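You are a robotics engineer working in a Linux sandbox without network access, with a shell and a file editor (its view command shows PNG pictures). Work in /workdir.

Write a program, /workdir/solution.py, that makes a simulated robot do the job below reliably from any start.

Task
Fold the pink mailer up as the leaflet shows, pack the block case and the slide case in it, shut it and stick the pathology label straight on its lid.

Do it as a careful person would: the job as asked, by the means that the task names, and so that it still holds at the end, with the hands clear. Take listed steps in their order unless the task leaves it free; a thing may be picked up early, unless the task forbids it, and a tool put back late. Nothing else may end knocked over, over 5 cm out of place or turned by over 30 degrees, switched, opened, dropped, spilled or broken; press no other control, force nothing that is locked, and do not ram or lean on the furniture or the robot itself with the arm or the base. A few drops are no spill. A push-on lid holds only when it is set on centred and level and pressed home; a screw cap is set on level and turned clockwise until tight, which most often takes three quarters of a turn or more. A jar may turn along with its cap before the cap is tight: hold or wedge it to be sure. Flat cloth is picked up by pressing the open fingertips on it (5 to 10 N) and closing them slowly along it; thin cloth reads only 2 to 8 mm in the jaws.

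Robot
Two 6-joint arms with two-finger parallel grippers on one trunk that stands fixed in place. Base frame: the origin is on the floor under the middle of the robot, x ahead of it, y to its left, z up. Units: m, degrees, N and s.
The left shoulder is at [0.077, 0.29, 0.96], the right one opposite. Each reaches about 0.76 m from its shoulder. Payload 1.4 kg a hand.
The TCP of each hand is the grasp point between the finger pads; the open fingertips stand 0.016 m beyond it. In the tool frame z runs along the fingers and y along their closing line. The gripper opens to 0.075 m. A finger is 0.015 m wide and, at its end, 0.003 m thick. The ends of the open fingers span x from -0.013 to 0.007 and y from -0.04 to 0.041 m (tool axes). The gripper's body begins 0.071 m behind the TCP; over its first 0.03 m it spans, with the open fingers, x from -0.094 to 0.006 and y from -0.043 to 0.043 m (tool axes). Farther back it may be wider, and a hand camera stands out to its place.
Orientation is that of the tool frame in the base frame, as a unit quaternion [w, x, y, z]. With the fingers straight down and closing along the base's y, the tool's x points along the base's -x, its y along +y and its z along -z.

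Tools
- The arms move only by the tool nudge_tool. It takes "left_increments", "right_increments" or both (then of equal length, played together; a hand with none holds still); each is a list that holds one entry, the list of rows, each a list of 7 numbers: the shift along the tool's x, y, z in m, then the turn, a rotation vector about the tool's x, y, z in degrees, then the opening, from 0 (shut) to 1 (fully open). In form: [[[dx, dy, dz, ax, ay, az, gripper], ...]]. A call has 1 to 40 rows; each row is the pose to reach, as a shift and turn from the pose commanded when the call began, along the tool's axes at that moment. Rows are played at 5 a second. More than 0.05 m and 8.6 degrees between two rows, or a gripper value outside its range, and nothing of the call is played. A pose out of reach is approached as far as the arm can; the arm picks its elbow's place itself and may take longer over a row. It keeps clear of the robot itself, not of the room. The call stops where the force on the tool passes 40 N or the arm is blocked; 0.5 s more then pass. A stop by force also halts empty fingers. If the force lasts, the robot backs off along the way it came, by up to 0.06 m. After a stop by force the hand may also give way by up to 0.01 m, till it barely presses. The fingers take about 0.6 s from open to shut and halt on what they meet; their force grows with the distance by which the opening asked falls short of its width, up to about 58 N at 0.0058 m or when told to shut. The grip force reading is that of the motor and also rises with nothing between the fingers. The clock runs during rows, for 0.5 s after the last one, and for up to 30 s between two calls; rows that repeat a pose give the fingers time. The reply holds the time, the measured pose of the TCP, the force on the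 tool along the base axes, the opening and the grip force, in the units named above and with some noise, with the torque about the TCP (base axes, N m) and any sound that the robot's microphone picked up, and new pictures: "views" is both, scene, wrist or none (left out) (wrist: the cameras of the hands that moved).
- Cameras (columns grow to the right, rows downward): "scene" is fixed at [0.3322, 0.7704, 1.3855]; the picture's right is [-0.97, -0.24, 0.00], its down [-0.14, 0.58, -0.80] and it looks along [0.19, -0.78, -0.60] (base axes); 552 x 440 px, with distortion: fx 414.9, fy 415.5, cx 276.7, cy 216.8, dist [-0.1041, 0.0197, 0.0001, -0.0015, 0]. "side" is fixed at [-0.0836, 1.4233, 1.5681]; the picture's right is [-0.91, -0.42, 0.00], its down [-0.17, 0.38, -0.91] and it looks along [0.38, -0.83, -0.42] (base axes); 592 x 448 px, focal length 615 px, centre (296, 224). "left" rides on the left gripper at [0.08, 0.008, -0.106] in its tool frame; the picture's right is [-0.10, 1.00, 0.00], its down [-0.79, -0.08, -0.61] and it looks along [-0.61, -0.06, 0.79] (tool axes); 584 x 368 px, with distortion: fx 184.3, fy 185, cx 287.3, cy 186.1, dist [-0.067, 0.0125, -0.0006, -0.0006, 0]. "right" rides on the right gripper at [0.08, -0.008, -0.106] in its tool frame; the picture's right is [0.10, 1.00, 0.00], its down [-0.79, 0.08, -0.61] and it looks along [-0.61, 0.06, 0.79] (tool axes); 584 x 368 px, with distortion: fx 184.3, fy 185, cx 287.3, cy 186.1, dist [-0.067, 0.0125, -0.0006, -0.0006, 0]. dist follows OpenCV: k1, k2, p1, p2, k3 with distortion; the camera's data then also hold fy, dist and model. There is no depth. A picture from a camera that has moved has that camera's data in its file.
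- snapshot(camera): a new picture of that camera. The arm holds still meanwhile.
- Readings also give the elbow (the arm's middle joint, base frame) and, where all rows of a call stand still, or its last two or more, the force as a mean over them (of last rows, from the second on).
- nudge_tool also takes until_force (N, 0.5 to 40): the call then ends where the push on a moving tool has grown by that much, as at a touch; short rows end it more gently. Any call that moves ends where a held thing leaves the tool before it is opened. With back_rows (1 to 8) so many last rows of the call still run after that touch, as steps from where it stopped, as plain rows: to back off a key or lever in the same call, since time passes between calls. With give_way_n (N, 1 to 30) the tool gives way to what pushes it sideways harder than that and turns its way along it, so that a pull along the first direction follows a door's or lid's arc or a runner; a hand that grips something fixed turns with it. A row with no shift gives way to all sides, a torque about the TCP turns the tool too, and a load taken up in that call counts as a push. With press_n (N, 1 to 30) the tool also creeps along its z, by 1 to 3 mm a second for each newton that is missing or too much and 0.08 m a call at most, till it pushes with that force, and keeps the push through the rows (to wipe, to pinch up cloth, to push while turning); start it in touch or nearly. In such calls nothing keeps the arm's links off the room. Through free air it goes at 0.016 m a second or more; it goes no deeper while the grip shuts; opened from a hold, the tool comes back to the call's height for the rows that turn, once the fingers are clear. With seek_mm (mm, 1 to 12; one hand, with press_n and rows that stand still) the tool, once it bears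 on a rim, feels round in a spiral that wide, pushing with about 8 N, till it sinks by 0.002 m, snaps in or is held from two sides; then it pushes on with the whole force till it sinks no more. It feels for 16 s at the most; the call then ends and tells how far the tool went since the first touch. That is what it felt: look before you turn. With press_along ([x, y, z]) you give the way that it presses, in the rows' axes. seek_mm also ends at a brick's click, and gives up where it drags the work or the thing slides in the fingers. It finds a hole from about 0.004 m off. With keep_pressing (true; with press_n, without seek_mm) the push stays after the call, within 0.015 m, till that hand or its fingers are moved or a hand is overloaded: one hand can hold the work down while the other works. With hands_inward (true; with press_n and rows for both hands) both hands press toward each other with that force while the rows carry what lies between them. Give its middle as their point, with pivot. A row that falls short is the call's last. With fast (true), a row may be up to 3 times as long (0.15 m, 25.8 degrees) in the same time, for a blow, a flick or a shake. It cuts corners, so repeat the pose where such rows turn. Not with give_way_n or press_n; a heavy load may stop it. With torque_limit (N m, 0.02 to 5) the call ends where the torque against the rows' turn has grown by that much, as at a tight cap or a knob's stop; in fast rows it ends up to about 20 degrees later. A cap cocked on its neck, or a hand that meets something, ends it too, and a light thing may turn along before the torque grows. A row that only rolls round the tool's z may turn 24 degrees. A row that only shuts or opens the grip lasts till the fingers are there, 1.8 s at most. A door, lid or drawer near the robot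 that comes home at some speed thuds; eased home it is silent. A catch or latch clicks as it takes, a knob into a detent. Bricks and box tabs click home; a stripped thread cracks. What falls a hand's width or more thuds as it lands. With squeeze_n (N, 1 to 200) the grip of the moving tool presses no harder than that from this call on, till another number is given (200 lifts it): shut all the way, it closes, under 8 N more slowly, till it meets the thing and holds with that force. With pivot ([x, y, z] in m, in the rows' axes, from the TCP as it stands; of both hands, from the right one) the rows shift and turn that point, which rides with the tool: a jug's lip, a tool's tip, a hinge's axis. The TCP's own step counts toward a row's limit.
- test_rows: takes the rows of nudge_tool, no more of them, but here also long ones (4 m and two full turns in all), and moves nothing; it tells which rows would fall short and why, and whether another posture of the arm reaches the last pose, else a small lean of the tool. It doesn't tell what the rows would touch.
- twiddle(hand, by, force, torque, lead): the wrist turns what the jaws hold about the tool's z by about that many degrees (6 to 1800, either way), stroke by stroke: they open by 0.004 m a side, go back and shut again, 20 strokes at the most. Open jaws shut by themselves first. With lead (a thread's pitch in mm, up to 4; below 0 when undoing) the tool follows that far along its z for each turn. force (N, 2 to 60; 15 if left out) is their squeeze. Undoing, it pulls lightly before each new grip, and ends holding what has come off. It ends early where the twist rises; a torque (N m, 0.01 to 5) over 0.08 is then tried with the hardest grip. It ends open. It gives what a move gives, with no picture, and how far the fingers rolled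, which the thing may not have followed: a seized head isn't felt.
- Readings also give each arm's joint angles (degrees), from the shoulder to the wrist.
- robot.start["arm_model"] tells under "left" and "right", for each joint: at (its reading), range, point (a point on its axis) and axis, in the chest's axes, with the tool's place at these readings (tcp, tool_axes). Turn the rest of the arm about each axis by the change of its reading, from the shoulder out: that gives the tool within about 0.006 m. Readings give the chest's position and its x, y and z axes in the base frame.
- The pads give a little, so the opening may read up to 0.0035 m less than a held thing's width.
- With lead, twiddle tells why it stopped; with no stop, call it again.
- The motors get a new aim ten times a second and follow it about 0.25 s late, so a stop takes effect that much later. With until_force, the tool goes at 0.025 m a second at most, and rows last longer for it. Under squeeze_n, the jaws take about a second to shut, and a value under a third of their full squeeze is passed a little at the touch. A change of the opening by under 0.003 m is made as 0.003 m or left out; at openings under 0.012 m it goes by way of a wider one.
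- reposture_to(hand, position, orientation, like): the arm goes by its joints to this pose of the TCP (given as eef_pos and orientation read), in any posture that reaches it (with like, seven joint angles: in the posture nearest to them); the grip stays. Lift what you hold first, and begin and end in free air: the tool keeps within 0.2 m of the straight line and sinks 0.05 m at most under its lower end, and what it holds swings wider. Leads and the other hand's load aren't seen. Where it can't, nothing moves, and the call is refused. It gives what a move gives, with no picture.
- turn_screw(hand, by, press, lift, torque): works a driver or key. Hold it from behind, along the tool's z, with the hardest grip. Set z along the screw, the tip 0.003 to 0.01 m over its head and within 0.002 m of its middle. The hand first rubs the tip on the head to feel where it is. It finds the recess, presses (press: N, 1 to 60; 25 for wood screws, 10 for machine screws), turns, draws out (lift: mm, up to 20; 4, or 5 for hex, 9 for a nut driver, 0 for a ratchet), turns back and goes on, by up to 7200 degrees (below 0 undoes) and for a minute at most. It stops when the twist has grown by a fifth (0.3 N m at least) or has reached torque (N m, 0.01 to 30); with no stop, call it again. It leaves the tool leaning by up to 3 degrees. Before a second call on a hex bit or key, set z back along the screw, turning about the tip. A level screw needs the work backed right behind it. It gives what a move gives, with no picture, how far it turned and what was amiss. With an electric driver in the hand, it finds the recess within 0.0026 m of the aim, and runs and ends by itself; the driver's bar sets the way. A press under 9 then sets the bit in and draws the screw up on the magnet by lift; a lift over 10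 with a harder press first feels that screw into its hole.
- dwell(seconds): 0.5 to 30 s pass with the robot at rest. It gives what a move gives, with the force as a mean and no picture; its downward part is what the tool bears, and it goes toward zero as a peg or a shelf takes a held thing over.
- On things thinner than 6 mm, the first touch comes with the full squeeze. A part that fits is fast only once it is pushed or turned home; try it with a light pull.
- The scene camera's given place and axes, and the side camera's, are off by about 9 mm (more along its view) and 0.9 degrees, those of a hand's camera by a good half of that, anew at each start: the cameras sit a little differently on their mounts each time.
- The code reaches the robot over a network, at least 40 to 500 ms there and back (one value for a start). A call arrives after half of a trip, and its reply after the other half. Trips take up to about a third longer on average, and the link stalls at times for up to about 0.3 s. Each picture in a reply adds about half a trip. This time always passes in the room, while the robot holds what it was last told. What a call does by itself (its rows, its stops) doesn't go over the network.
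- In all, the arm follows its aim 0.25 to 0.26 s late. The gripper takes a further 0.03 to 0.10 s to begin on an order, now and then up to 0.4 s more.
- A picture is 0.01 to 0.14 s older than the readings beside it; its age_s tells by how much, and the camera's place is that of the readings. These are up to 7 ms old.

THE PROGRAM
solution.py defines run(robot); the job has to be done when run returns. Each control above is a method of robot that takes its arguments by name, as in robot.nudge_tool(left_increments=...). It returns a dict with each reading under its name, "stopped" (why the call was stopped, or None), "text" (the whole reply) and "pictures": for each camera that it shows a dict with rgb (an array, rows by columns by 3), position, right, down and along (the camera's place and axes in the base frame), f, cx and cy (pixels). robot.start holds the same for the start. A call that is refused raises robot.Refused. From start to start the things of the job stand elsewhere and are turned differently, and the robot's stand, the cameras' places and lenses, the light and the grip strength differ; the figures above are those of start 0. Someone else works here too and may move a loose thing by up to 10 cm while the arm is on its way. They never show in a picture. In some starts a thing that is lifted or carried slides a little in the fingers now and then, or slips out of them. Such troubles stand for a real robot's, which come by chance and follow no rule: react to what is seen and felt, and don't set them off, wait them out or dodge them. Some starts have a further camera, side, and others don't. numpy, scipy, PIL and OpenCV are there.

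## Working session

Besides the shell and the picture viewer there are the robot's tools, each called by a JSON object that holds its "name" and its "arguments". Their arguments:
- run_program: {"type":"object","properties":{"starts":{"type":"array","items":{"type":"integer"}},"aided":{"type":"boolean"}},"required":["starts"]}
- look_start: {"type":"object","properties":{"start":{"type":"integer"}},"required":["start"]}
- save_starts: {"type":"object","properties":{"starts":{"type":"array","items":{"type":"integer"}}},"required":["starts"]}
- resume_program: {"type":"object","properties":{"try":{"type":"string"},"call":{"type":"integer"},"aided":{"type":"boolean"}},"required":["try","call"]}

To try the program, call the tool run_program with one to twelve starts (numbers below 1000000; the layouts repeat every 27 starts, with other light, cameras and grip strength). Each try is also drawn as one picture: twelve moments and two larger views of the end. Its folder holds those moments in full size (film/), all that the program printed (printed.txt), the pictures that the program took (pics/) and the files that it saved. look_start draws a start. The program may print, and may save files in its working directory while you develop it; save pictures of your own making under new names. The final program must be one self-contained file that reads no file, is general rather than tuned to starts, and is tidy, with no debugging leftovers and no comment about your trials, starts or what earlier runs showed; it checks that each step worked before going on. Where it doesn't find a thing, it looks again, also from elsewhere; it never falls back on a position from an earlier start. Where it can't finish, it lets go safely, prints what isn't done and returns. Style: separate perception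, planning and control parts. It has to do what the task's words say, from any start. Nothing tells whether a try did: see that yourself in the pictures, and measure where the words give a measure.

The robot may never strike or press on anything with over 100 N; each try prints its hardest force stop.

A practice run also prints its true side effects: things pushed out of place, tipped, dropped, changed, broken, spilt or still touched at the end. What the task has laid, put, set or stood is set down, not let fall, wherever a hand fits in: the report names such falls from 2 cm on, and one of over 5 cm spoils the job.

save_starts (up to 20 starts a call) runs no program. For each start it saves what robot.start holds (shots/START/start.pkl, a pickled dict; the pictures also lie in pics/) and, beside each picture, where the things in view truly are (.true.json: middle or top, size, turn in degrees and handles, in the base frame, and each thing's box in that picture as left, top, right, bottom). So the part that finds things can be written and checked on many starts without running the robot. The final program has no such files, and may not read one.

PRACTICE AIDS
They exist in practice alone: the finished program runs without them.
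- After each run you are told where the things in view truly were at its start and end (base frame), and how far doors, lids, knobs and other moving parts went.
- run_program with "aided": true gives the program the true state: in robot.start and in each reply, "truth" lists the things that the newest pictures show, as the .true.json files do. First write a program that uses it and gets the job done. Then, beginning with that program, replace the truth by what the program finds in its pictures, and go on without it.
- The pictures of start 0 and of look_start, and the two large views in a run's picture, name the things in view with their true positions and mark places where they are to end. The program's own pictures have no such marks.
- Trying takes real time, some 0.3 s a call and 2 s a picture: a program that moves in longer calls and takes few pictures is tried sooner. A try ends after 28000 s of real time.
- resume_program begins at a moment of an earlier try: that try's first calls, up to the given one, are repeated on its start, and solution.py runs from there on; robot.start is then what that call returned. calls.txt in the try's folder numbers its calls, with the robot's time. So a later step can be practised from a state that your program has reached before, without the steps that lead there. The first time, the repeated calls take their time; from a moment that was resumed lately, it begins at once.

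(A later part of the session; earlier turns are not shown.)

```bash
cd /workdir; cat src/g_job.py | sed -n 291,560p
```

```text
        held = inverse(case) @ arm.tool
        try:
            self.arms.move(hold=0, **{hand: [Way(shifted(arm.tool, 50 * Z), step=14)]})
            self.check_hold(hand, name)
            self.travel(hand, shifted(home @ held, self.turned((0, -25, 90))), 0.0, load=apply(inverse(held), block_cloud(SIZES[name])))
            self.check_hold(hand, name)
            self.glance()
            seen = fit_thing(self.eyes.take(hand), name, arm.tool @ inverse(held))
            held = held if seen is None else inverse(seen) @ arm.tool
            target = self.mailer.place @ pose(turn(Z, -90), (*PLACES[name], CARD)) @ held
            self.arms.move(**{hand: [Way(shifted(target, 70 * Z), step=12), Way(shifted(target, 10 * Z), step=12)]})
            self.arms.move(**{hand: [Way(target, step=5), Way(force=-2 * Z, rows=2)]})
        except Failure:
            if arm.width > width - 8:
                self.travel(hand, shifted(case @ held, 30 * Z), 0.0, then=[Way(case @ held, step=6)])
            self.let_case_go(hand, width)
            raise
        self.let_case_go(hand, width)
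        self.check_packed(hand, name)

    def check_hold(self, hand, name):
        if abs(self.arms[hand].width - SIZES[name][1]) > 7:
            raise Failure(f'the {name} is not in the hand')

    def let_case_go(self, hand, width):
        self.arms.move(hold=0, options={'squeeze_n': 200}, **{hand: [
            Way(gap=width + 12, force=NO_FORCE, rows=1), Way(rows=1),
            Way(shifted(self.arms[hand].goal, self.turned((0, -12, 85))), step=14)]})

    def check_packed(self, hand, name):
        floor = self.mailer.point('floor', *PLACES[name], CARD)
        for _ in self.visit(hand, [viewpoint(facing(hand, *view), floor, 290) for view in TOP_VIEWS]):
            place = find_thing(self.eyes.take(hand), name, floor[2])
            if place is not None and np.linalg.norm(place[:3, 3] - floor) < 30:
                return self.done.add(name)

    def start_tuck(self, hand='right'):
        """Pinch the tuck flap from the side and fold it, though not so far that it loses its spring."""
        sign, start = SIDES[hand], self.mailer.angles['tuck']

        def scene(angle, slant, end, rest=start, gap=0.0):
            strain = np.clip((angle - rest) / (end - rest), 0, 1)
            mailer = self.mailer.folded({'tuck': angle, 'lid': self.mailer.angles['lid'] - 9 * strain})
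            frame = mailer.frames()['tuck']
            along = -sign * cos(slant) * X - sin(slant) * Y
            edge = sign * sin(slant) * X - cos(slant) * Y
            tool = reaching(np.column_stack([edge, np.cross(along, edge), along]), (54 * sign, 240, HALF_CARD), PAD)
            return Scene(Way(frame @ tool, gap, self.turned(3.3 * strain * Y), 8), mailer, ('tuck',))

        slant, end = self.hold_wall(OTHER[hand], {
            (slant, end): [scene(end, slant, end), scene(start, slant, end, gap=30)]
            for end, slant in product((88, 80, 72), (12, 22))})
        around = scene(start, slant, end, gap=30).way
        self.travel(hand, backed_off(around.tool, 45), around.gap, then=[around])
        self.arms.settle(hand)
        self.arms.move(**{hand: [Way(gap=0.0, rows=1), Way(rows=1)]})
        self.arms.move(**{hand: [scene(angle, slant, end).way for angle in np.linspace(start, end, 8)[1:]]})
        self.arms.wait(3)
        rest = rest_angle(end) + 4
        ways = [scene(angle, slant, end, rest).way for angle in np.linspace(end, rest, 4)[1:]]
        self.arms.move(hold=0, **{hand: [*ways, Way(gap=24.0, rows=1), Way(rows=1), Way(backed_off(ways[-1].tool, 45))]})
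        self.look(hand, {'tuck': rest})

    def set_wing(self, hand):
        sign = SIDES[hand]
        if self.arms[hand].force.any():
            self.let_go(hand, 26, 45 * Z)
        swings = [Swing(self.mailer, f'{hand} wing', (126.5 * sign, 168), turn(Z, sign * heading) @ aim(pitch, 0, spin * sign), sway=8)
                  for heading, pitch, spin in product((50, 40), (60, 50, 70), (90, 0))]
        self.push_over(hand, swings, partial(self.hold_wall, OTHER[hand]), 11, 168, 4)

    def shut_lid(self, hand):
        """Straddle the tuck flap's crease, one fingertip on the flap and one on the lid, lead the flap
        in behind the front wall and press the lid home."""
        sign, on_tuck, on_lid = SIDES[hand], 36.0, 30.0
        lid, tuck = self.mailer.angles['lid'], self.mailer.angles['tuck']

        def contacts(lid_angle, tuck_angle):
            mailer = self.mailer.folded({'lid': lid_angle, 'tuck': tuck_angle})
            frames = Mailer(pose(), mailer.angles).frames()
            return (mailer, apply(frames['tuck'], (-22 * sign, 214 + on_tuck, 0)), frames['tuck'][:3, 2],
                    apply(frames['lid'], (-22 * sign, 214 - on_lid, 0)), frames['lid'][:3, 2])

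        def scene(mailer, point, side, pitch, gap, inward, force):
            rotation = turn(X, pitch) @ aim(0, -sign * inward, 90 * sign)
            tool = reaching(rotation, point, (4, side * np.sign(rotation[1, 1]) * gap / 2, 16))
            return Scene(Way(self.mailer.place @ tool, gap, self.turned(force), 7), mailer, ('tuck', 'lid', 'front'))

        def leading(lid_angle, tuck_angle, inward):
            mailer, front, into_tuck, rear, into_lid = contacts(lid_angle, tuck_angle)
            pitch, gap = np.degrees(np.arctan2(*(rear - front)[:0:-1])), np.linalg.norm(rear - front)
            push = (crease_moment('tuck') / on_tuck * np.interp(tuck_angle, (tuck - 5, 88), (0, 1))
                    * np.interp(lid_angle, (30, 50), (1, 0.4)))
            bear = (0.8 * crease_moment('lid') - push * (on_tuck + 99.5 * cos(tuck_angle))) / (99.5 - on_lid)
            if pitch < 0:
                pitch, gap, bear = 0, np.interp(pitch, (-20, 0), (62, gap)), 0
            return scene(mailer, front, -1, pitch, gap, inward, push * into_tuck + bear * into_lid)

        def pressing(lid_angle, pitch, gap, force, inward):
            mailer, _, _, rear, into_lid = contacts(lid_angle, 95)
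            return scene(mailer, rear, 1, pitch, gap, inward, force * unit(into_lid - Z))

        def above(inward):
            way, mailer, touched = leading(lid, tuck, inward)
            return Scene(Way(shifted(way.tool, self.turned((0, -10, 22))), way.gap, NO_FORCE), mailer, touched)

        if self.arms[OTHER[hand]].force.any():
            self.let_go(OTHER[hand], 26, 45 * Z)
        inward = self.hold_rim(OTHER[hand], {
            inward: [above(inward), leading(64, 116, inward), leading(lid, tuck, inward), pressing(90, 12, 62, 8, inward)]
            for inward in (25, 35, 15, 45)})
        self.travel(hand, *above(inward).way[:2], then=[leading(lid, tuck, inward).way])
        path = [[(lid + 4, (tuck + 85) / 2), (max(lid + 8, 14), 88)], [(max(lid + 10, 24), 92), (max(lid + 12, 30), 102)],
                [(34, 116)], [(46, 117)], [(57, 117)], [(65, 117)]]
        self.follow(hand, [[leading(*point, inward).way for point in part] for part in path])
        for point in ((69, 30, 40, 6), (76, 20, 54, 7), (84, 12, 62, 8), (90, 12, 62, 8)):
            self.arms.move(hold=0, **{hand: [pressing(*point, inward).way]})
        self.let_go(OTHER[hand], 30)
        self.arms.move(**{hand: [pressing(90, 12, 62, 15, inward).way._replace(rows=3)]})
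        self.arms.wait(8)
        self.let_up(hand)
        self.rise(hand, [], 40)
        self.look(hand, {'lid': 91, 'tuck': 89})

    def take_label(self, hand='right'):
        """Pinch the label's overhanging end and peel it off the feeder."""
        hold = reaching(aim(60, 0, 90), (0, 13 - SIZES['label'][1] / 2, 0))
        label = self.hover('label', lambda place: shifted(backed_off(hold, 45), 20 * Z), 30.0)
        self.planner.obstacles.pop('label', None)
        around = label @ shifted(hold, (0, -2, -4))
        self.arms.move(**{hand: [Way(backed_off(around, 35), step=10), Way(around, step=8)]})
        self.arms.settle(hand)
        self.arms.move(**{hand: [Way(label @ hold, rows=2)]})
        self.arms.jaws(hand, 0.0, 3)
        self.arms.move(**{hand: [Way(label @ shifted(hold, (0, -back, up)), step=6)
                                 for back, up in ((2, 12), (12, 30), (35, 55), (50, 80))]})

    def lay_label(self, hand='right'):
        """Set the label's far end on the lid, roll the rest down, and let go while the other hand presses it."""
        other, pitch, free, half = OTHER[hand], 55, 74, SIZES['label'][1] / 2
        droop = 90 - pitch + 6

        def on_lid(rotation, y, z=0, with_point=TIP):
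            return self.mailer.place @ reaching(rotation, np.r_[PLACES['label'], RIM] + (0, y, z), with_point)

        def held(slope, gap=0.0):
            reach, rotation = free * np.interp(slope, (0, droop), (0.985, 1)), aim(pitch, 0, 90)
            return on_lid(rotation, half - reach * cos(slope), reach * sin(slope), TIP - np.sign(rotation[2, 1]) * gap / 2 * Y)

        def trial(rotation):
            yield self.planner.room(Stance(self.arms[other], on_lid(rotation, 12), 0.0, -6 * Z), self.mailer, Stance(self.arms[hand], held(3)), ('lid',))

        self.travel(hand, shifted(held(droop), 55 * Z), 0.0)
        self.glance()
        self.arms.move(**{hand: [Way(shifted(held(droop), 22 * Z), step=8)]})
        self.arms.settle(hand)
        hanging = shifted(on_lid(turn(X, -droop), half, 0, half * Y), self.arms[hand].tool[:3, 3] - held(droop)[:3, 3])
        seen = self.find_label(other, hanging, 8)
        wanted, found = (flat_pose(*apply(place, half * Y)[:2], yaw_of(place), 0) for place in (hanging, seen))
        correction = wanted @ inverse(found)
        rotation, = self.planner.choose([(aim(back, inward, -spin),) for back, inward, spin in
                                         product((0, -12, 12), (35, 45, 25), (0, 45, 90))], trial)
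        self.arms.move(**{hand: [Way(shifted(correction @ held(droop), 10 * Z), step=6)]})
        self.arms.settle(hand)
        self.arms.move(**{hand: [Way(correction @ held(slope), step=4) for slope in (droop, droop - 8, 25, 18, 12, 7, 3)]})
        self.travel(other, on_lid(rotation, 22, 25), 0.0, then=[Way(on_lid(rotation, 22), step=7), Way(force=-6 * Z, rows=2)])
        self.arms.move(**{hand: [Way(correction @ held(3, 12), 12.0, rows=3)] + [
            Way(shifted(correction @ held(3, 12), self.turned(shift)), step=step)
            for shift, step in (((0, -20, 0), 4), ((0, -40, 20), 6), ((90, -40, 40), 20))]})
        for y in (34, 17, 0, -17, -34):
            self.arms.move(**{other: [Way(force=NO_FORCE, rows=1), Way(shifted(self.arms[other].goal, 16 * Z)), Way(on_lid(rotation, y, 16)),
                                      Way(on_lid(rotation, y), step=6), Way(force=-6 * Z, rows=2), Way(rows=2)]})
        self.let_up(other)
        self.done.add('label')

    def find_label(self, hand, place, tilt):
        """The label's pose near an expected one."""
        for _ in self.visit(hand, [viewpoint(facing(hand, *view), place[:3, 3], 240) for view in
                                   ((0, 30, 90), (-10, 40, 90), (0, 45, 45), (10, 20, 90))]):
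            seen = fit_thing(self.eyes.take(hand), 'label', place, tilt)
            if seen is not None:
                return seen
        raise Failure('the label is not where it should be')

    def stick_label(self):
        self.take_label()
        self.lay_label()

    def steps(self):
        """The steps that are still needed, in order: what each does, how, and the creases that it moves."""
        angles, done = self.mailer.angles, self.done
        if 'right side' not in done:
            if angles['back'] < 10 and not self.is_placed():
                yield 'sliding the blank into place', self.slide, []
            if len(self.eyes.series) < 2:
                yield 'studying the blank', self.study, []
            for name in SIZES:
                if name not in self.things:
                    yield f'finding the {name}', partial(self.spot, name), []
            if angles['front'] < 70:
                if angles['front'] < 16:
                    if angles['left front ear'] < 9:
                        yield 'bending a front ear up', partial(self.start_ear, 'left', 'front'), ['left front ear']
                    yield 'bending the front wall up', self.start_front, ['front']
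                for hand in HANDS:
                    if angles[f'{hand} front ear'] > 6:
                        if angles['front'] < 36:
                            yield 'raising the front wall', partial(self.push_front, 92, 1), ['front']
                        yield f'straightening the {hand} front ear', partial(self.straighten_ear, hand), ['front', f'{hand} front ear']
                yield 'folding the front wall', partial(self.push_front, 150, 6), ['front']
            for hand in HANDS:
                front, back = f'{hand} front ear', f'{hand} back ear'
                if angles[front] < 78:
                    yield f'folding the {front}', partial(self.set_front_ear, hand), [front]
                if angles[back] < 10:
                    yield f'bending the {back} up', partial(self.start_ear, hand, 'back'), [back]
                if angles[back] < 72:
                    yield f'folding the {back}', partial(self.set_back_ear, hand), [back]
            yield 'making the back and right walls', self.close_right, ['back', 'right outer', 'right top', 'right inner']
        if 'left side' not in done:
            yield 'making the left wall', self.close_left, ['left outer', 'left top', 'left inner']
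        if angles['lid'] < 40 and not self.is_placed(45, 10):
            yield 'sliding the box into place', self.shift_box, []
        for name in CASES:
            if name not in done:
                yield f'packing the {name}', partial(self.pack, name), []
        if angles['lid'] < 84:
            if angles['tuck'] < 30:
                yield 'folding the tuck flap', self.start_tuck, ['tuck']
            for hand in SIDES:
                if angles[f'{hand} wing'] < 84:
                    yield f'folding the {hand} wing', partial(self.set_wing, hand), [f'{hand} wing']
            yield 'shutting the lid', partial(self.shut_lid, 'left'), ['lid', 'tuck']
        if 'label' not in done:
            yield 'sticking the label on', self.stick_label, []

    def attempt(self, action, creases):
        """Do a step; if it goes wrong, let go and see how things stand."""
        try:
            for hand, arm in self.arms.items():
                if arm.adrift and not arm.force.any():
                    self.park(hand)
            action()
            self.planner.caution = 0
        except Failure:
            self.planner.caution += 7
            self.withdraw()
            self.look('left', {name: self.mailer.angles[name] for name in creases})

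    def work(self):
        self.survey()
        tries = Counter()
        while step := next(self.steps(), None):
            name, action, creases = step
            tries[name] += 1
            if tries[name] > (14 if action == self.slide else 5):
                raise Failure(f'{name} did not work')
            self.attempt(action, creases)


def run(robot):
    job = Job(robot)
    try:
        job.work()
    except (Failure, robot.Refused) as failure:
        left = [name for name, _, _ in job.steps()] if job.table else ['everything']
        print(f'Stopped: {failure}. Not done: {", ".join(left)}.')
    job.withdraw()
```

```bash
cd /workdir; cat src/f_skills.py
```

```text
# ----------------------------------------------------------------------------------------------
# Skills
# ----------------------------------------------------------------------------------------------

# Ways to hold a camera, each as (back, inward, spin), and for the survey with the fingertips' place.
SURVEY_VIEWS = (((0, 0, 0), (300, -130, 990)), ((15, 35, -55), (420, -70, 930)), ((10, 10, 90), (480, -250, 950)))
STUDY_VIEWS = (((0, 30, 0), (-30, -60, 70)), ((0, 10, 90), (0, -90, 70)), ((45, 10, 30), (-40, -40, 90)),
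               ((15, 15, -60), (30, -110, 80)), ((10, 40, 60), (-30, -120, 100)))
LOW_VIEWS = ((15, 25, 20), (25, 35, 45), (5, 15, 0), (15, 45, 0), (30, 10, -20), (35, 45, 20))
SIDE_VIEWS = ((40, 35, 0), (30, 50, 30), (45, 15, 0), (55, 45, 0))
TOP_VIEWS = ((5, 10, 90), (12, 20, 70), (15, 0, 0), (20, 30, 45))


class Skills:
    """What the hands and cameras can do, and what is known of the things."""

    def __init__(self, robot):
        self.arms = Arms(robot)
        self.eyes = Eyes(self.arms)
        self.planner = Planner(self.arms)
        self.mailer = Mailer(flat_pose(450, 100, SQUARE, TABLE))
        self.table = None
        self.things = {}

    def turned(self, rotation):
        return self.mailer.place[:3, :3] @ rotation

    def travel(self, hand, goal, gap, then=(), load=NO_LOAD):
        self.arms.move(**{hand: self.planner.route(hand, goal, gap, self.mailer, load) + [*then]})

    def park(self, hand):
        self.travel(hand, PARK[hand], self.arms[hand].gap)
        if self.arms[hand].adrift:
            self.arms.realign(hand)

    def make_way(self, hand, tool):
        """Park the other hand if it is idle and in the way of a pose."""
        other = self.planner.stance(OTHER[hand])
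        if not other.force.any() and min(Stance(self.arms[hand], shifted(tool, rise * Z)).room_beside(other) for rise in (0, 40)) < 20:
            self.park(OTHER[hand])

    def let_up(self, hand):
        self.arms.move(hold=0, **{hand: [Way(force=NO_FORCE, rows=2), Way(shifted(self.arms[hand].goal, 25 * Z))]})

    def let_go(self, hand, gap, away=None):
        """Ease off, open the jaws and leave, along the fingers unless told otherwise."""
        goal = self.arms[hand].goal
        ends = (backed_off(goal, 45) if away is None else shifted(goal, away), shifted(goal, 30 * Z))
        end = next((end for end in ends if joint_room(hand, end) > -3), goal)
        self.arms.move(hold=0, **{hand: [Way(force=NO_FORCE, rows=2), Way(gap=gap, rows=1), Way(rows=1), Way(end, step=14)]})

    def rise(self, hand, ways, height=30):
        """Play some ways and leave upward."""
        last = [self.arms[hand].goal, *(way.tool for way in ways if way.tool is not None)][-1]
        self.arms.move(hold=0, **{hand: [*ways, Way(shifted(last, height * Z), force=NO_FORCE)]})

    def withdraw(self):
        """Let go of whatever is touched and bring both hands to rest."""
        for hand, arm in self.arms.items():
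            if arm.force.any() or self.mailer.distance(apply(arm.tool, hand_cloud(arm.width))) < 15:
                with suppress(Failure):
                    self.let_go(hand, max(arm.gap, 20))
        for hand in (*HANDS, HANDS[0]):
            with suppress(Failure):
                self.park(hand)

    def visit(self, hand, tools):
        """Bring a hand to each of some poses that it can get to."""
        for tool in tools:
            with suppress(Failure):
                if joint_room(hand, tool) > 3:
                    self.make_way(hand, tool)
                    if self.planner.room(Stance(self.arms[hand], tool, self.arms[hand].gap), self.mailer) > 8:
                        self.travel(hand, tool, self.arms[hand].gap)
                        yield

    def pictures_from(self, views, origin):
        pictures = []
        for hand, sign in SIDES.items():
            tools = [reaching(facing(hand, *view), origin + np.multiply(tip, (1, sign, 1))) for view, tip in views]
            for _ in self.visit(hand, tools):
                pictures += self.eyes.take(hand)
            self.park(hand)
        return pictures

    def survey(self):
        """Find the blank, the free room on the table and the other things."""
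        self.withdraw()
        for origin in ((0, 40, 0), (-30, 90, -30), (30, -20, 30)):
            pictures = self.pictures_from(SURVEY_VIEWS, np.array(origin))
            blank = self.eyes.calibrate(pictures, find_mailer(pictures, self.mailer, 280, 180))
            if blank:
                self.mailer, self.survey_pictures = blank, pictures
                return self.map_table()
        raise Failure('the mailer was not found')

    def map_table(self):
        self.table = Table(self.survey_pictures)
        for name in SIZES:
            self.note(name, find_thing(self.survey_pictures, name, self.mailer.place[2, 3] + HEIGHTS[name]))

    def study(self):
        """Look at the blank closely from many sides, to learn where the fingertips truly are."""
        pictures = self.pictures_from(STUDY_VIEWS, self.mailer.place[:3, 3])
        blank = self.eyes.calibrate(pictures, self.mailer)
        if not blank:
            raise Failure('the pictures of the blank disagree')
        self.mailer = blank
        self.map_table()

    def note(self, name, place):
        if place is not None:
            self.things[name] = place
            self.planner.avoid(name, place)

    def glance(self, hands=HANDS, unsure=()):
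        """See the mailer from where the hands are. Returns whether that worked."""
        seen = track_mailer(self.eyes.take(*hands), self.mailer, unsure)
        self.mailer = seen or self.mailer
        return seen is not None

    def look(self, hand, expected=()):
        """See where the mailer stands and whether some creases are folded as expected."""
        self.mailer = self.mailer.folded(dict(expected))
        middles = [self.mailer.point(name, *PANELS[name].outline.mean(0)) for name in ('floor', *expected)]
        views, distance = (SIDE_VIEWS, 310) if self.mailer.angles['back'] > 40 else (LOW_VIEWS, 240)
        tools = [viewpoint(facing(hand, *view), np.mean(middles, 0), distance) for view in views]
        if not any(self.glance(unsure=list(expected)) for _ in self.visit(hand, tools)):
            raise Failure('the mailer is not to be seen')

    def spot(self, name, hand='right'):
        """Look for a case or the label: from where the hand is, where it was, and then all about."""
        z = self.mailer.place[2, 3] + HEIGHTS[name]
        targets = [place[:3, 3] for key, place in self.things.items() if key == name]
        targets += [np.array([x, y, z]) for x, y in ((500, -200), (630, -230), (450, -50), (450, -340))]
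        tools = [viewpoint(facing(hand, *view), target, 250) for view in ((20, 0, 0), (10, 10, 90)) for target in targets]
        for _ in chain([None], self.visit(hand, tools)):
            place = find_thing(self.eyes.take(hand), name, z)
            if place is not None:
                self.note(name, place)
                return place
        raise Failure(f'the {name} was not found')

    def hover(self, name, above, gap, hand='right'):
        """Go to a pose that is given in a thing's frame, until it is seen to stay where it was."""
        place = self.things[name] if name in self.things else self.spot(name)
        for _ in range(3):
            self.travel(hand, place @ above(place), gap)
            before, place = place, self.spot(name)
            if apart(place @ above(place), self.arms[hand].tool)[0] < 14:
                return place
        raise Failure(f'the {name} does not stay in place')

    def fit_beside(self, hand, holders, touching, works, enough=14):
        """An option of the other hand's work, and a stance for this hand, that leave each other room.

        works gives the scenes of that work for each of its options."""
        stances = {option: [Stance(self.arms[OTHER[hand]], *scene.way[:3]) for scene in scenes]
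                   for option, scenes in works.items()}

        def trial(option, holder):
            yield self.planner.room(holder, self.mailer, Stance(self.arms[OTHER[hand]], PARK[OTHER[hand]]), touching)
            for worker, (_, mailer, touched) in zip(stances[option], works[option]):
                yield self.planner.room(worker, mailer, holder, touched)
                yield self.planner.room(holder, mailer, worker, touching)

        option, holder = self.planner.choose(product(works, holders), trial, enough)
        self.make_way(hand, holder.tool)
        return option, holder

    def approach(self, hand, tool, gap):
        """Bring a hand close to the mailer that nothing holds, and see that it still stands where it did."""
        self.travel(hand, tool, gap)
        seen = track_mailer(self.eyes.take(*HANDS), self.mailer, ())
        if seen is not None and max(apart(seen.place, self.mailer.place)) > 7:
            self.mailer = seen
            raise Failure('the mailer has moved')

    def hold_down(self, hand, spots, force, works, backs=(0, 15, -15), enough=14):
        """Press the mailer on the table with shut fingers. Returns an option of works that leaves room."""
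        sign, arm = SIDES[hand], self.arms[hand]
        holders = [Stance(self.arms[hand], reaching(self.turned(aim(back, -sign * inward, sign * spin)),
                                         apply(self.mailer.place, (*spot, CARD))), 0.0, -force * Z)
                   for spot, back, inward, spin in product(spots, backs, (30, 42, 18, 52), (0, 45, 90))]
        holders.sort(key=lambda holder: max(apart(arm.goal, holder.tool)) >= 8)
        option, holder = self.fit_beside(hand, holders, FLAT_HELD, works, enough)
        if arm.force.any():
            if max(apart(arm.goal, holder.tool)) < 8:
                self.arms.move(**{hand: [Way(force=holder.force, rows=2)]})
                return option
            self.let_up(hand)
        self.approach(hand, shifted(holder.tool, 18 * Z), 0.0)
        self.arms.move(**{hand: [Way(holder.tool, step=7), Way(force=holder.force, rows=3)]})
        return option

    def hold_floor(self, hand, force, works, enough=14):
        return self.hold_down(hand, [(x * SIDES[hand], 24) for x in (25, 50)], force, works, enough=enough)

    def hold_rim(self, hand, works):
        """Press the box on the table by a side wall's top, with the rubber edge of the inner finger."""
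        sign, gap = SIDES[hand], 24.0
        holders = [Stance(self.arms[hand], reaching(self.turned(aim(back, -sign * inward)), apply(self.mailer.place, (78.5 * sign, y, RIM)),
                                         (6, sign * gap / 2, 16)), gap, -26 * Z)
                   for y, back, inward in product((-25, -10), (10, 20), (30, 38, 24))]
        touching = [f'{hand} {part}' for part in ('outer', 'top', 'inner', 'front ear', 'back ear', 'wing')]
        option, holder = self.fit_beside(hand, holders, touching, works)
        self.approach(hand, backed_off(holder.tool, 25), gap)
        self.arms.move(**{hand: [Way(shifted(holder.tool, 5 * Z), step=7)]})
        self.arms.settle(hand)
        self.arms.move(**{hand: [Way(shifted(holder.tool, -3 * Z), rows=3)]})
        self.arms.move(**{hand: [Way(holder.tool, force=holder.force, rows=5)]})
        return option

    def hold_wall(self, hand, works):
        """Hold the box by its front wall. Returns an option of works that leaves room."""
        sign, arm = SIDES[hand], self.arms[hand]
        holders = [self.planner.stance(hand)] if arm.force.any() else [
            Stance(self.arms[hand], self.pinch_way(self.mailer, 'front', (x * sign, -104), aim(0, -sign * inward, spin * sign)).tool,
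                   0.0, -14 * Z) for x, inward, spin in product((42, 52), (30, 42, 18), (90, -90))]
        option, holder = self.fit_beside(hand, holders, ('front',), works)
        if not arm.force.any():
            self.approach(hand, shifted(holder.tool, 40 * Z), 26.0)
            self.arms.move(**{hand: [Way(holder.tool, step=10)]})
            self.arms.settle(hand)
            self.arms.move(**{hand: [Way(gap=0.0, rows=1), Way(rows=1), Way(force=holder.force, rows=2)]})
        return option

    def catch(self, hand, swing, push, angle):
        """Take a flat flap's edge on a finger's pad, from the table, and bend the flap up."""
        arm, length, line = self.arms[hand], swing.length, swing.outward + swing.skew
        self.travel(hand, swing.tool(length + 6, 18), swing.gap, then=[
            Way(swing.tool(length + 6, 5), step=8), Way(swing.tool(length + 6, 0), force=-3 * Z, rows=3)])
        table = swing.tip(arm.tool)[1]
        swing.foot = swing.foot + table * Z
        self.arms.move(**{hand: [Way(swing.tool(length, 0), force=-3 * Z - 2 * line, rows=3),
                                 Way(force=-3 * Z - push * line, rows=3)]})
        self.arms.move(**{hand: [swing.way(1, inward=push, load=0.3)._replace(rows=3),
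                                 swing.way(6, inward=push)._replace(rows=3), swing.way(22, inward=push, step=4),
                                 swing.way((22 + angle) / 2, inward=push), swing.way(angle, inward=push)]})
        rest = rest_angle(angle)
        return [swing.way((angle + rest) / 2, inward=push / 2, load=0.5), swing.way(rest, load=0),
                Way(swing.tool(length + 6, length * sin(rest) + 2), step=9)]

    def pinch_way(self, mailer, name, spot, rotation, force=NO_FORCE, step=8):
        return Way(reaching(self.turned(rotation), mailer.point(name, *spot), PAD), 0.0, force, step)

    def bend(self, hand, swing, depth, angle, end, stride=22):
        """Follow a fold's arc, pushing the harder the more the finger lags. Returns the angle reached."""
        arm, load = self.arms[hand], 1.0
        for _ in range(int((end - angle) / stride) + 3):
            target = min(angle + stride, end)
            self.arms.move(hold=0, **{hand: [swing.rolling(a, depth, load=load) for a in ((angle + target) / 2, target)]})
            lag = wrap(swing.bearing(arm.goal) - swing.bearing(arm.tool))
            angle, load = target - lag, np.clip(load + 0.02 * lag, 0.7, 2.6)
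            if angle > end - 4:
                break
        return angle

    def push_over(self, hand, swings, hold, depth, angle, seconds):
        """Fold a raised flap to an angle, hold it there for a while, and see how far it springs back."""
        name, rest = swings[0].name, rest_angle(angle)
        start = self.mailer.angles[name]
        swing = hold(works={swing: [swing.scene(swing.rolling(a, depth), a) for a in (angle, (angle + start) / 2, start)]
                            for swing in swings})
        behind = shifted(swing.rolling(start, depth).tool, 12 * swing.outward)
        self.travel(hand, backed_off(behind, depth + 15), 0.0, then=[
            Way(behind, step=10), swing.rolling(start, depth, load=0.2), swing.rolling(start + 15, depth, load=0.6)])
        self.bend(hand, swing, depth, start + 15, angle)
        self.arms.wait(seconds)
        back = [swing.rolling(a, depth, step=10, load=load)
                for a, load in zip(np.linspace(angle, rest - 6, 4)[1:], (0.6, 0.2, 0))]
        self.arms.move(**{hand: back + [Way(backed_off(back[-1].tool, 35))]})
        self.look(hand, {name: rest + 8})

    def follow(self, hand, parts):
        """Play the parts of a path, and after each make up for the force that was misjudged."""
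        arm, extra = self.arms[hand], NO_FORCE
        for ways in parts:
            self.arms.move(hold=0, **{hand: [way._replace(force=way.force + extra) for way in ways]})
            extra = np.clip(extra + 0.5 * TIP_STIFFNESS * (apply(arm.goal, TIP) - apply(arm.tool, TIP)), -4, 4)
```

```bash
cd /workdir; cat src/c_ctl.py; cat src/h.py
```

```text
# ----------------------------------------------------------------------------------------------
# Control
# ----------------------------------------------------------------------------------------------

# A place on a path: the tool's true pose, the gap of the jaws, the force that the tips are to
# exert, and the mm per row or the number of rows in which to get there. None keeps what was.
Way = namedtuple('Way', 'tool gap force step rows', defaults=(None, None, None, 20.0, None))
NO_FORCE = np.zeros(3)


def read_tool(reply, hand):
    w, x, y, z = reply[f'{hand}_orientation']
    return pose(Rotation.from_quat([x, y, z, w]).as_matrix(), np.multiply(reply[f'{hand}_eef_pos'], 1000))


class Arm:
    """One arm's readings, its last orders and what is known of its errors."""

    def __init__(self, hand, reply):
        self.hand = hand
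        self.offsets = np.zeros(6)
        self.read(reply)
        self.restart(read_tool(reply, hand))
        self.gap, self.adrift = self.width, False

    def read(self, reply):
        self.joints = solve(self.hand, read_tool(reply, self.hand))
        self.width = reply[f'{self.hand}_grip_width'] * 1000
        self.grip = reply[f'{self.hand}_grip_force']
        self.felt = np.array(reply[f'{self.hand}_ft_force'])

    def restart(self, command):
        self.command, self.goal, self.force, self.lead = command, self.tool, NO_FORCE, np.zeros(6)

    def correct(self, offsets):
        """Take on a better estimate of how the joints stand off their readings."""
        self.offsets = offsets
        self.goal = self.tool

    @property
    def tool(self):
        return forward(self.hand, self.joints + self.offsets)

    def expand(self, ways):
        """One (tool, gap, force) for each row."""
        rows, (tool, gap, force) = [], (self.goal, self.gap, self.force)
        for way in ways:
            end = [old if new is None else new for old, new in zip((tool, gap, force), way)]
            distance, angle = apart(tool, end[0])
            count = way.rows or max(1, int(np.ceil(max(distance / way.step, angle / 7))))
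            for share in np.arange(1, count + 1) / count:
                rows.append((blend(tool, end[0], share), gap + (end[1] - gap) * share,
                             force + (end[2] - force) * share))
            tool, gap, force = end
        return rows

    def commands(self, rows):
        """The poses to order so that the soft, sticking joints follow the rows."""
        if self.force.any():
            joints, lead = solve(self.hand, self.goal) - self.offsets, self.lead
        else:
            joints = self.joints
            lead = np.clip(solve(self.hand, self.command) - joints, -JOINT_PLAY, JOINT_PLAY)
        commands = []
        for tool, gap, force in rows:
            if joint_room(self.hand, tool) < -6:
                raise Failure(f'a pose is out of the {self.hand} arm\'s reach')
            true = solve(self.hand, tool)
            lead = np.clip(lead + 10 * (true - self.offsets - joints), -JOINT_PLAY, JOINT_PLAY)
            joints = true - self.offsets
            aim = joints + lead
            if force.any():
                aim = aim + yielding(self.hand, true, force)
            commands.append((forward(self.hand, np.clip(aim, *(JOINT_RANGE + (0.5, -0.5)).T)), gap))
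        (self.goal, self.gap, self.force), self.lead = rows[-1], lead
        return commands


class Arms(dict):
    """Moves both arms along paths."""

    def __init__(self, robot):
        super().__init__({hand: Arm(hand, robot.start) for hand in HANDS})
        self.robot = robot
        self.clicks = 0

    def take(self, reply):
        for arm in self.values():
            arm.read(reply)
        self.clicks += 'click' in reply['text']
        return reply

    def move(self, hold=1, options=None, **paths):
        plans = {hand: self[hand].expand(ways) for hand, ways in paths.items()}
        count = max(map(len, plans.values())) + hold
        plans = {hand: self[hand].commands(rows + rows[-1:] * (count - len(rows)))
                 for hand, rows in plans.items()}
        self.send([dict(zip(plans, row)) for row in zip(*plans.values())], options or {})

    def jaws(self, hand, gap, rows=2, **options):
        """Open or shut the jaws and leave the arm as it is."""
        self[hand].gap = gap
        self.send([{hand: (self[hand].command, gap)}] * rows, options)

    def send(self, rows, options):
        """Play rows to their end. A stop makes both arms go slack, so an idle one is then ordered anew."""
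        idle = {hand: (arm.command, arm.gap) for hand, arm in self.items() if hand not in rows[0]}
        for _ in range(len(rows) // 30 + 8):
            rows = self.shortened(rows)
            played, stopped = self.play(rows[:40], options)
            rows = [{**idle, **row} if stopped else row for row in rows[played:]]
            if not rows:
                return
        self.give_up('it was stopped again and again')

    def shortened(self, rows):
        """The rows, split where a step would be too long."""
        parted, last = [], {hand: self[hand].command for hand in rows[0]}
        for row in rows:
            lengths = [apart(last[hand], row[hand][0]) for hand in row]
            parts = int(max(max(distance / 48, angle / 8.4) for distance, angle in lengths)) + 1
            parted += [{hand: (blend(last[hand], tool, (part + 1) / parts), gap) for hand, (tool, gap) in row.items()}
                       for part in range(parts)]
            last = {hand: row[hand][0] for hand in row}
        return parted

    def nudge(self, rows, options):
        increments = {f'{hand}_increments': [[
            [*map(float, to_twist(inverse(self[hand].command) @ tool) / (1000, 1000, 1000, 1, 1, 1)),
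             float(np.clip(gap / STROKE, 0, 1))] for tool, gap in (row[hand] for row in rows)]] for hand in rows[0]}
        reply = self.take(self.robot.nudge_tool(**increments, **options))
        for hand, arm in self.items():
            if reply['stopped']:
                arm.command, arm.adrift = read_tool(reply, hand), False
            elif hand in rows[0]:
                arm.command = rows[-1][hand][0]
        return reply

    def play(self, rows, options):
        """Make one call. Returns how many rows are done with, and whether it was stopped.

        Card that slips off a finger stops a call, and a row that falls short ends it."""
        before = {hand: (self[hand].command, None) for hand in rows[0]}
        reply = self.nudge(rows, options)
        if reply['stopped']:
            slipped = re.search(r'row (\d+).*held thing left', reply['stopped'])
            return (int(slipped[1]) - 1, True) if slipped else self.give_up(reply['stopped'])
        misses = re.findall(r'(left|right) hand out of reach.*?row (\d+).*?short by ([\d.]+) m', reply['text'])
        if not misses:
            return len(rows), False
        last, lacks = int(misses[0][1]), {hand: 1000 * float(metres) for hand, _, metres in misses}
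        for hand, (tool, _) in rows[last - 1].items():
            start = [before, *rows][last - 1][hand][0]
            self[hand].command = blend(tool, start, min(1, lacks.get(hand, 0) / (apart(tool, start)[0] + 1e-3)))
            self[hand].adrift = True
        return (last, False) if max(lacks.values()) <= 12 else self.give_up('out of reach')

    def give_up(self, reason):
        for arm in self.values():
            arm.restart(arm.command)
        raise Failure(f'a move was cut short: {reason}')

    def realign(self, hand):
        """After a row fell short, the pose that the robot holds is known only roughly. It lies midway
        between where the sticking joints come to rest from one side and from the other."""
        arm, rests = self[hand], []
        joints = solve(hand, arm.command)
        for side in (1, -1):
            self.send([{hand: (forward(hand, joints + side * off), arm.gap)} for off in (3, 3, 2.2, 1.5, 1, 0.5, 0, 0)], {})
            rests.append(arm.joints)
        arm.command, arm.adrift = forward(hand, np.mean(rests, 0)), False

    def settle(self, *hands, within=2.5):
        """Repeat the goal until the readings agree with it."""
        for _ in range(2):
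            off = [hand for hand in hands if
                   np.linalg.norm(apply(self[hand].tool, TIP) - apply(self[hand].goal, TIP)) > within]
            if not off:
                break
            self.move(**{hand: [Way()] for hand in off})

    def wait(self, seconds):
        self.take(self.robot.dwell(seconds=seconds))




# ---------------- development harness ----------------
import pickle, os, sys, copy, signal, time, traceback
def _alarm(*a): raise SystemExit('WATCHDOG')
signal.signal(signal.SIGALRM,_alarm)
np.set_printoptions(precision=1, suppress=True, linewidth=170)
TRUTH_NAME={n:'pink mailer '+{'front':'front wall','back':'back wall','tuck':'tuck flap'}.get(n,n.replace('outer','outer wall').replace('inner','inner wall').replace(' top',' wall top').replace(' wing',' lid wing')) for n in CREASES}
SHORT={n:{'front':'F','back':'B','lid':'Lid','tuck':'Tk'}.get(n,''.join(w[0] for w in n.split()).upper()) for n in CREASES}
LOG=open('log.txt','w',buffering=1); SPY=JOB=None; STOP_AT=None; TWEAK={}
def log(*a): print(*a,file=LOG)
def vec(v,f='%.1f'): return '['+' '.join(f%x for x in v)+']'
def angs(a,fresh=None): return ' '.join('%s=%.0f%s'%(SHORT[n],v,'' if fresh is None or n in fresh else '?') for n,v in a.items() if abs(v)>2.5)
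Arm.told=0
class Spy:
    def __init__(s,robot):
        global SPY; SPY=s
        s.r=robot; s.start=robot.start; signal.alarm(300); s.Refused=robot.Refused; s.n=0; s.truth={}; s.angles=dict.fromkeys(CREASES,0.); s.fresh=set(); s.time=0; s.note(robot.start)
        if RESUME: s.start=dict(s.start,pictures={h:robot.snapshot(camera=h)['pictures'][h] for h in HANDS})
    def note(s,r):
        s.time=r.get('time',s.time)
        if 'left_ft_force' in r: s.last=r
        for t in r.get('truth') or ():
            s.truth[t['name']]=t
            for n in CREASES:
                if t['name']==TRUTH_NAME[n]: s.angles[n]=t['now']; s.fresh.add(n)
    def __getattr__(s,name):
        f=getattr(s.r,name)
        def call(**k):
            if name!='snapshot': s.fresh=set()
            signal.alarm(1500); r=f(**k); s.n+=1; s.note(r); signal.alarm(300)
            if s.n>4000: raise SystemExit('TOO MANY CALLS')
            for l in r['text'].split('\n'):
                if l and name!='snapshot' and not l.startswith(('left_','right_','chest','time','left joints','right joints','truth')): log('   >>',s.n,l[:160])
            return r
        return call
    def place(s,name='pink mailer'):
        t=s.truth.get('pathology label' if name=='label' else name)
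        return t and flat_pose(t['centre'][0]*1e3,t['centre'][1]*1e3,t['yaw'],740 if name=='pink mailer' else t['centre'][2]*1e3-t['size'][2]*500)
    def news(s):
        t=s.truth.get('pink mailer'); old=s.__dict__.setdefault('told',{}); o=[]
        if not t: return ''
        p=np.r_[np.multiply(t['centre'][:2],1e3),t['yaw']*2,t['tilt']*2]
        if abs(p-old.get('p',1e9)).max()>2.5: old['p']=p; o.append('M(%.0f %.0f|%g t%g)'%(*p[:2],t['yaw'],t['tilt']))
        for n in CREASES:
            if n in s.fresh and abs(s.angles[n]-old.get(n,0))>2.5: old[n]=s.angles[n]; o.append('%s=%.0f'%(SHORT[n],s.angles[n]))
        return ' '.join(o)
    def text(s):
        t=s.truth.get('pink mailer')
        return t and 'M(%.0f %.0f %.0f|%g t%g) '%(*np.multiply(t['centre'],1e3)-(0,0,740),t['yaw'],t['tilt'])+angs(s.angles,s.fresh)
def wrapm(cls,name):
    def deco(g):
        if cls is None: f=globals()[name]; globals()[name]=lambda *a,**k:g(f,*a,**k)
        else: f=getattr(cls,name); setattr(cls,name,lambda *a,**k:g(f,*a,**k))
    return deco
def caller():
    return '<'.join([f.name for f in traceback.extract_stack()[::-1] if f.name[0] not in '<_' and f.name not in('caller','move','attempt','work','run','call')][:3])
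@wrapm(Arms,'move')
def _move(f,A,*a,**k):
    f(A,*a,**k); Bi=inverse(JOB.mailer.place); o=[]
    for h in HANDS:
        if h in k or A[h].force.any() and np.linalg.norm(A[h].tool[:3,3]-A[h].told)>1.5:
            A[h].told=A[h].tool[:3,3]; p=apply(Bi@A[h].tool,TIP); o.append('%s%s e%s F%s w%.1f'%(h[0].upper(),vec(p,'%.0f'),vec(p-apply(Bi@A[h].goal,TIP)),vec(Bi[:3,:3]@A[h].felt,'%.0f'),A[h].width)+(' g%.0f'%A[h].grip if A[h].grip>3 else ''))
    who=caller()
    if any(w in who for w in TWEAK.get('peek',())) and not any(w in who for w in ('visit','park','settle')):
        for c in TWEAK.get('cams',['scene']): SPY.snapshot(camera=c)
        o.append('|| '+SPY.news())
    log('  ',SPY.n,who.rsplit('<',1)[0] if who.count('<')>1 else who,*o)
@wrapm(Planner,'rooms')
def _rooms(f,P,*a):
    r=f(P,*a)
    if min(r)<min(getattr(P,'why',[1e9])): P.why=np.round(r)
    return r
@wrapm(Planner,'choose')
def _choose(f,P,options,trial,*a,**k):
    seen=[]
    def t(*o):
        P.why=[1e9]; seen.append([o,None,False])
        for r in trial(*o): seen[-1][1]=P.why; yield r
        seen[-1][2]=True
    try: return f(P,options,t,*a,**k)
    finally:
        pr=lambda o:[x if np.size(x)<4 else '.' for x in o if not hasattr(x,'tool')]
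        if os.environ.get('WHY'):
            for o,w,_ in seen[:40]: log('        ',pr(o),w)
        done=[x for x in seen if x[2]]
        if done: log('   choose %.0f'%min(done[-1][1]),caller(),len(seen),pr(done[-1][0]),done[-1][1])
def rel(a,b): d=inverse(b)@a; return vec(d[:3,3])+'%.1f'%yaw_of(d)
def pack_pic(p): return dict(hand=p.hand,joints=p.joints,slack=p.slack,rgb=np.uint8(np.clip(p.rgb+.5,0,255)),blocked=np.packbits(p.blocked>.5),offsets=p.camera.arm.offsets,error=p.camera.error,given=p.camera.given,focal=p.camera.focal)
def dump(kind,pictures,**k):
    if 'FAKE' in globals(): return
    os.makedirs('looks',exist_ok=True); i=len(os.listdir('looks'))
    pickle.dump(dict(kind=kind,n=SPY.n,pics=[pack_pic(p) for p in pictures],truth=SPY.truth,true_angles=SPY.angles,fresh=SPY.fresh,**k),open('looks/%03d.pkl'%i,'wb')); return i
@wrapm(None,'fit')
def _fit(f,*a,**k):
    global LAST_FIT; LAST_FIT=f(*a,**k); return LAST_FIT
LAST_FIT=Fit(0,0,0)
@wrapm(None,'track_mailer')
def _track(f,pictures,mailer,unsure):
    t=time.process_time(); m=f(pictures,mailer,unsure); i=dump('mailer',pictures,place=mailer.place,angles=mailer.angles,unsure=unsure,seen=m and (m.place,m.angles))
    log(' SEE#%s %.2f %.0fs'%(i,LAST_FIT.support,time.process_time()-t),'NONE' if m is None else vec(place_of(m))+' moved'+rel(m.place,mailer.place)+' '+angs(m.angles))
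    if SPY.truth and m:
        d={n:m.angles[n]-SPY.angles[n] for n in SPY.fresh}; log('   true',SPY.text(),'| err',rel(m.place,SPY.place()),'!!' if max(map(abs,d.values()),default=0)>7 else '',angs(d))
    return m
@wrapm(None,'find_thing')
def _thing(f,pictures,name,z):
    p=f(pictures,name,z); i=dump('thing',pictures,name=name,z=z,seen=p); t=SPY.place(name)
    log(' THING#%s'%i,name,'%.2f'%LAST_FIT.support,'NONE' if p is None else vec(p[:3,3])+'%.1f'%yaw_of(p)+(' err'+rel(p,t) if t is not None else '')); return p
@wrapm(None,'fit_thing')
def _fthing(f,pictures,name,place,*a):
    p=f(pictures,name,place,*a)
    if 'find_thing' not in caller(): log(' HELD#%s'%dump('held',pictures,name=name,place=place,seen=p),name,'%.2f'%LAST_FIT.support,'NONE' if p is None else rel(p,place))
    return p
@wrapm(Eyes,'calibrate')
def _cal(f,E,pictures,blank):
    m=f(E,pictures,blank); i=dump('cal',pictures,place=blank.place,seen=m and (m.place,m.angles))
    log(' CAL#%s'%i,'%d/%d'%(len(E.series[-1][1]) if m else 0,len(pictures)),'NONE' if m is None else vec(place_of(m))+('err'+rel(m.place,SPY.place()) if SPY.truth else '')+' strain'+vec([abs(p.jitter/JOINT_SLACK).max() for p in pictures]),*[vec(E.arms[h].offsets)+vec(E[h].error) for h in HANDS]); return m
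@wrapm(Failure,'__init__')
def _fail(f,e,*a): f(e,*a); log(' FAILURE',*a,caller())
def state(job):
    return dict(n=SPY.n,arms={h:job.arms[h].__dict__ for h in HANDS},mailer=(job.mailer.place,job.mailer.angles),table=job.table.__dict__,things=job.things,done=job.done,obstacles=job.planner.obstacles,
        cams={h:(job.eyes[h].error,job.eyes[h].gains,job.eyes[h].given) for h in HANDS},series=len(job.eyes.series),angles=SPY.angles,truth=SPY.truth)
@wrapm(Job,'attempt')
def _attempt(f,job,action,creases):
    name=next(job.steps())[0]
    if STOP_AT and any(w in name for w in STOP_AT): pickle.dump(state(job),open('ck_%d.pkl'%SPY.n,'wb')); log('== stop at call',SPY.n); raise SystemExit
    log('==',name,'| call',SPY.n,'%.0fs'%SPY.time); pickle.dump(state(job),open('ck_%d.pkl'%SPY.n,'wb'))
    f(job,action,creases)
@wrapm(Job,'__init__')
def _init(f,job,robot):
    global JOB; f(job,robot); JOB=job
def restore(job,path):
    d=pickle.load(open('/workdir/runs/'+path+'.pkl','rb')); SPY.n=TWEAK.get('n',d['n']); SPY.angles=d['angles']; SPY.truth=d['truth']
    job.mailer=Mailer(*d['mailer']); job.table=Table.__new__(Table); job.table.__dict__=d['table']; job.things=d['things']; job.done=d['done']; job.planner.obstacles=d['obstacles']; job.eyes.series=[None]*d['series']; job.survey=lambda:None
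    for h in HANDS:
        job.arms[h].__dict__.update(d['arms'][h]); job.arms[h].__dict__.update(TWEAK.get(h,{})); job.eyes[h].error,job.eyes[h].gains,job.eyes[h].given=d['cams'][h]
        if 'FAKE' in globals(): FAKE.cmd[h]=job.arms[h].command; FAKE.nudge_tool(**{h+'_increments':[[[0]*6+[job.arms[h].gap/75]]]})
RESUME=None; _run=run
def run(robot):
    if RESUME: wrapm(Job,'__init__')(lambda f,job,r:(f(job,r),restore(job,RESUME))[0])
    try: _run(Spy(robot))
    except SystemExit as e: log('EXIT',e)
    except Exception: log(traceback.format_exc()); print(traceback.format_exc()[-600:])
    log('== end call',SPY.n,'%.0fs'%SPY.time,SPY.text())
```

```bash
cd /workdir; cat dev/things.py; cat dev/lib.py; cat dev/ed.py; grep -n "THING\|HELD" runs/064_start20/log.txt
```

```text
exec(open('/workdir/dev/lib.py').read())
_fit=fit
def fit(*a,**k):
    global LF; LF=_fit(*a,**k); return LF
for run in sys.argv[1:]:
    for f in sorted(os.listdir(f'/workdir/runs/{run}/looks')):
        d,pics=load_look(run,int(f[:3]))
        if d['kind']!='thing': continue
        LF=Fit(0,0,0); p=find_thing(pics,d['name'],d['z']); T=true_thing(d,d['name']); e=lambda p:'NONE' if p is None else '%s %.1f'%((inverse(T)@p)[:3,3],yaw_of(inverse(T)@p))
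        print(run,f[:3],d['name'][:5],len(pics),'%.2f'%LF.support,e(p),'| was',e(d['seen']))
import glob,sys,pickle
for _f in sorted(glob.glob('/workdir/src/[a-g]_*.py')): exec(compile(open(_f).read(),_f,'exec'))
np.set_printoptions(precision=1, suppress=True, linewidth=170)
LIB=1
class _A:
    def __init__(s,h): s.goal=PARK[h]; s.hand=h; s.offsets=np.zeros(6); s.gap=0; s.force=NO_FORCE
PL=Planner({h:_A(h) for h in HANDS})
import json,time,os
class _R:
    def __init__(s,start): s.start=start
def truth_of(s): return {t['name']:t for c in ('side','scene','left','right') if os.path.exists(f'/workdir/shots/{s}/pics/000_{c}.true.json') for t in json.load(open(f'/workdir/shots/{s}/pics/000_{c}.true.json'))['things']}
def tpose(t,z=None): return flat_pose(t['centre'][0]*1e3,t['centre'][1]*1e3,t['yaw'],t['centre'][2]*1e3-t['size'][2]*500 if z is None else z)
def draw(pic,faces,colour=pink,radius=2,zoom=1):
    im=np.clip(pic.rgb,0,255)[...,::-1]*(1-.0*pic.blocked[...,None]); im=(255*(im/255)**.8).astype(np.uint8); im[...,0][pic.blocked>.5]//=3
    im=cv2.resize(im,None,fx=zoom,fy=zoom,interpolation=cv2.INTER_CUBIC)
    if faces:
        e0=pic.expected_edges(faces)[0]; e,s=pic.find_edges(faces,colour,radius)
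        for p,k in zip(e0.pixels,s): cv2.circle(im,tuple(int(v) for v in ((p+.5)*zoom-.5)*8),8,(0,int(255*k),int(255*(1-k))) if k>.3 else (255,0,0),-1,cv2.LINE_AA,3)
    return im[::-1,::-1].copy()
def montage(ims,nc=3,name='a'):
    ims=list(ims)
    while len(ims)%nc: ims.append(ims[0]*0)
    cv2.imwrite(f'/workdir/v/{name}.png',np.vstack([np.hstack(ims[i:i+nc]) for i in range(0,len(ims),nc)]))
class _O: pass
def load_look(run,i):
    d=pickle.load(open(f'/workdir/runs/{run}/looks/{i:03d}.pkl','rb')); pics=[]
    for q in d['pics']:
        c=Camera.__new__(Camera); c.arm=_O(); c.arm.offsets=q['offsets']; c.arm.hand=q['hand']; c.error,c.given,c.focal=q['error'],q['given'],q['focal']
        p=Picture.__new__(Picture); p.camera,p.hand,p.joints,p.slack,p.jitter=c,q['hand'],q['joints'],q['slack'],np.zeros(6)
        p.rgb=np.float32(q['rgb']); p.soft=cv2.GaussianBlur(p.rgb,(0,0),1.2); p.blocked=np.float32(np.unpackbits(q['blocked'])[:256000].reshape(400,640)); pics.append(p)
    return d,pics
def true_thing(d,name): return tpose(d['truth']['pathology label' if name=='label' else name])
def scatter(x,y,v,lo,hi,xo=(),yo=(),title='',W=480,H=400):
    im=np.full((H,W,3),255,np.uint8); x0,x1,y0,y1=min(x),max(x),min(y),max(y); f=lambda a,b:(int(30+(a-x0)/(x1-x0)*(W-40)),int(H-20-(b-y0)/(y1-y0)*(H-40)))
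    for a,b in zip(xo,yo): cv2.circle(im,f(a,b),1,(150,150,150),-1)
    col=cv2.applyColorMap(np.uint8(np.clip((np.asarray(v)-lo)/(hi-lo),0,1)*255)[:,None],cv2.COLORMAP_JET)[:,0]
    for a,b,c in zip(x,y,col): cv2.circle(im,f(a,b),3,tuple(map(int,c)),-1)
    cv2.putText(im,'%s x %.0f..%.0f y %.0f..%.0f'%(title,x0,x1,y0,y1),(5,14),0,.5,(0,0,0)); return im
G='/workdir/src/g_job.py'; F='/workdir/src/f_skills.py'; P='/workdir/src/e_plan.py'; C='/workdir/src/c_ctl.py'; D='/workdir/src/d_see.py'; A='/workdir/src/a_geom.py'; H='/workdir/src/h.py'
def sub(path,old,new,cnt=1):
    s=open(path).read(); assert old in s,(path,old[:70]); open(path,'w').write(s.replace(old,new,cnt))
def between(path,a,b,new):
    s=open(path).read(); i=s.index(a); j=s.index(b,i); open(path,'w').write(s[:i]+new+s[j:])
37: THING#3 block case 0.76 [564.0 -235.8 745.3]-87.0 err[-0.2 0.1 -2.7]-0.0
47: HELD#5 block case 0.63 [-6.2 -4.2 0.3]0.9
52: THING#6 block case 0.82 [408.4 18.0 740.7]-179.4 err[-2.5 -3.0 -2.3]-0.4
57: THING#7 slide case 0.37 NONE
59: THING#8 slide case 0.37 NONE
61: THING#9 slide case 0.37 NONE
64: THING#10 slide case 0.37 NONE
66: THING#11 slide case 0.61 [493.9 -241.2 745.9]-86.6 err[1.3 1.9 -2.1]0.4
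70: THING#12 slide case 0.61 [490.3 -235.7 746.5]-86.8 err[-4.4 -1.5 -1.5]0.2
80: HELD#14 slide case 0.49 [-1.6 -0.4 0.0]-2.3
85: THING#15 slide case 0.29 NONE
87: THING#16 slide case 0.32 NONE
89: THING#17 slide case 0.32 NONE
91: THING#18 slide case 0.32 NONE
96: THING#19 slide case 0.32 NONE
98: THING#20 slide case 0.32 NONE
100: THING#21 slide case 0.32 NONE
103: THING#22 slide case 0.32 NONE
105: THING#23 slide case 0.32 NONE
107: THING#24 slide case 0.32 NONE
109: THING#25 slide case 0.32 NONE
111: THING#26 slide case 0.32 NONE
123: THING#28 slide case 0.63 NONE
125: THING#29 slide case 0.63 NONE
127: THING#30 slide case 0.63 NONE
130: THING#31 slide case 0.63 NONE
132: THING#32 slide case 0.63 NONE
134: THING#33 slide case 0.63 NONE
136: THING#34 slide case 0.63 NONE
138: THING#35 slide case 0.63 NONE
150: THING#37 slide case 0.61 NONE
152: THING#38 slide case 0.61 NONE
154: THING#39 slide case 0.61 NONE
157: THING#40 slide case 0.61 NONE
159: THING#41 slide case 0.61 NONE
161: THING#42 slide case 0.61 NONE
163: THING#43 slide case 0.61 NONE
165: THING#44 slide case 0.61 NONE
177: THING#46 slide case 0.61 NONE
179: THING#47 slide case 0.61 NONE
181: THING#48 slide case 0.61 NONE
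184: THING#49 slide case 0.61 NONE
186: THING#50 slide case 0.61 NONE
188: THING#51 slide case 0.61 NONE
190: THING#52 slide case 0.61 NONE
192: THING#53 slide case 0.61 NONE
```

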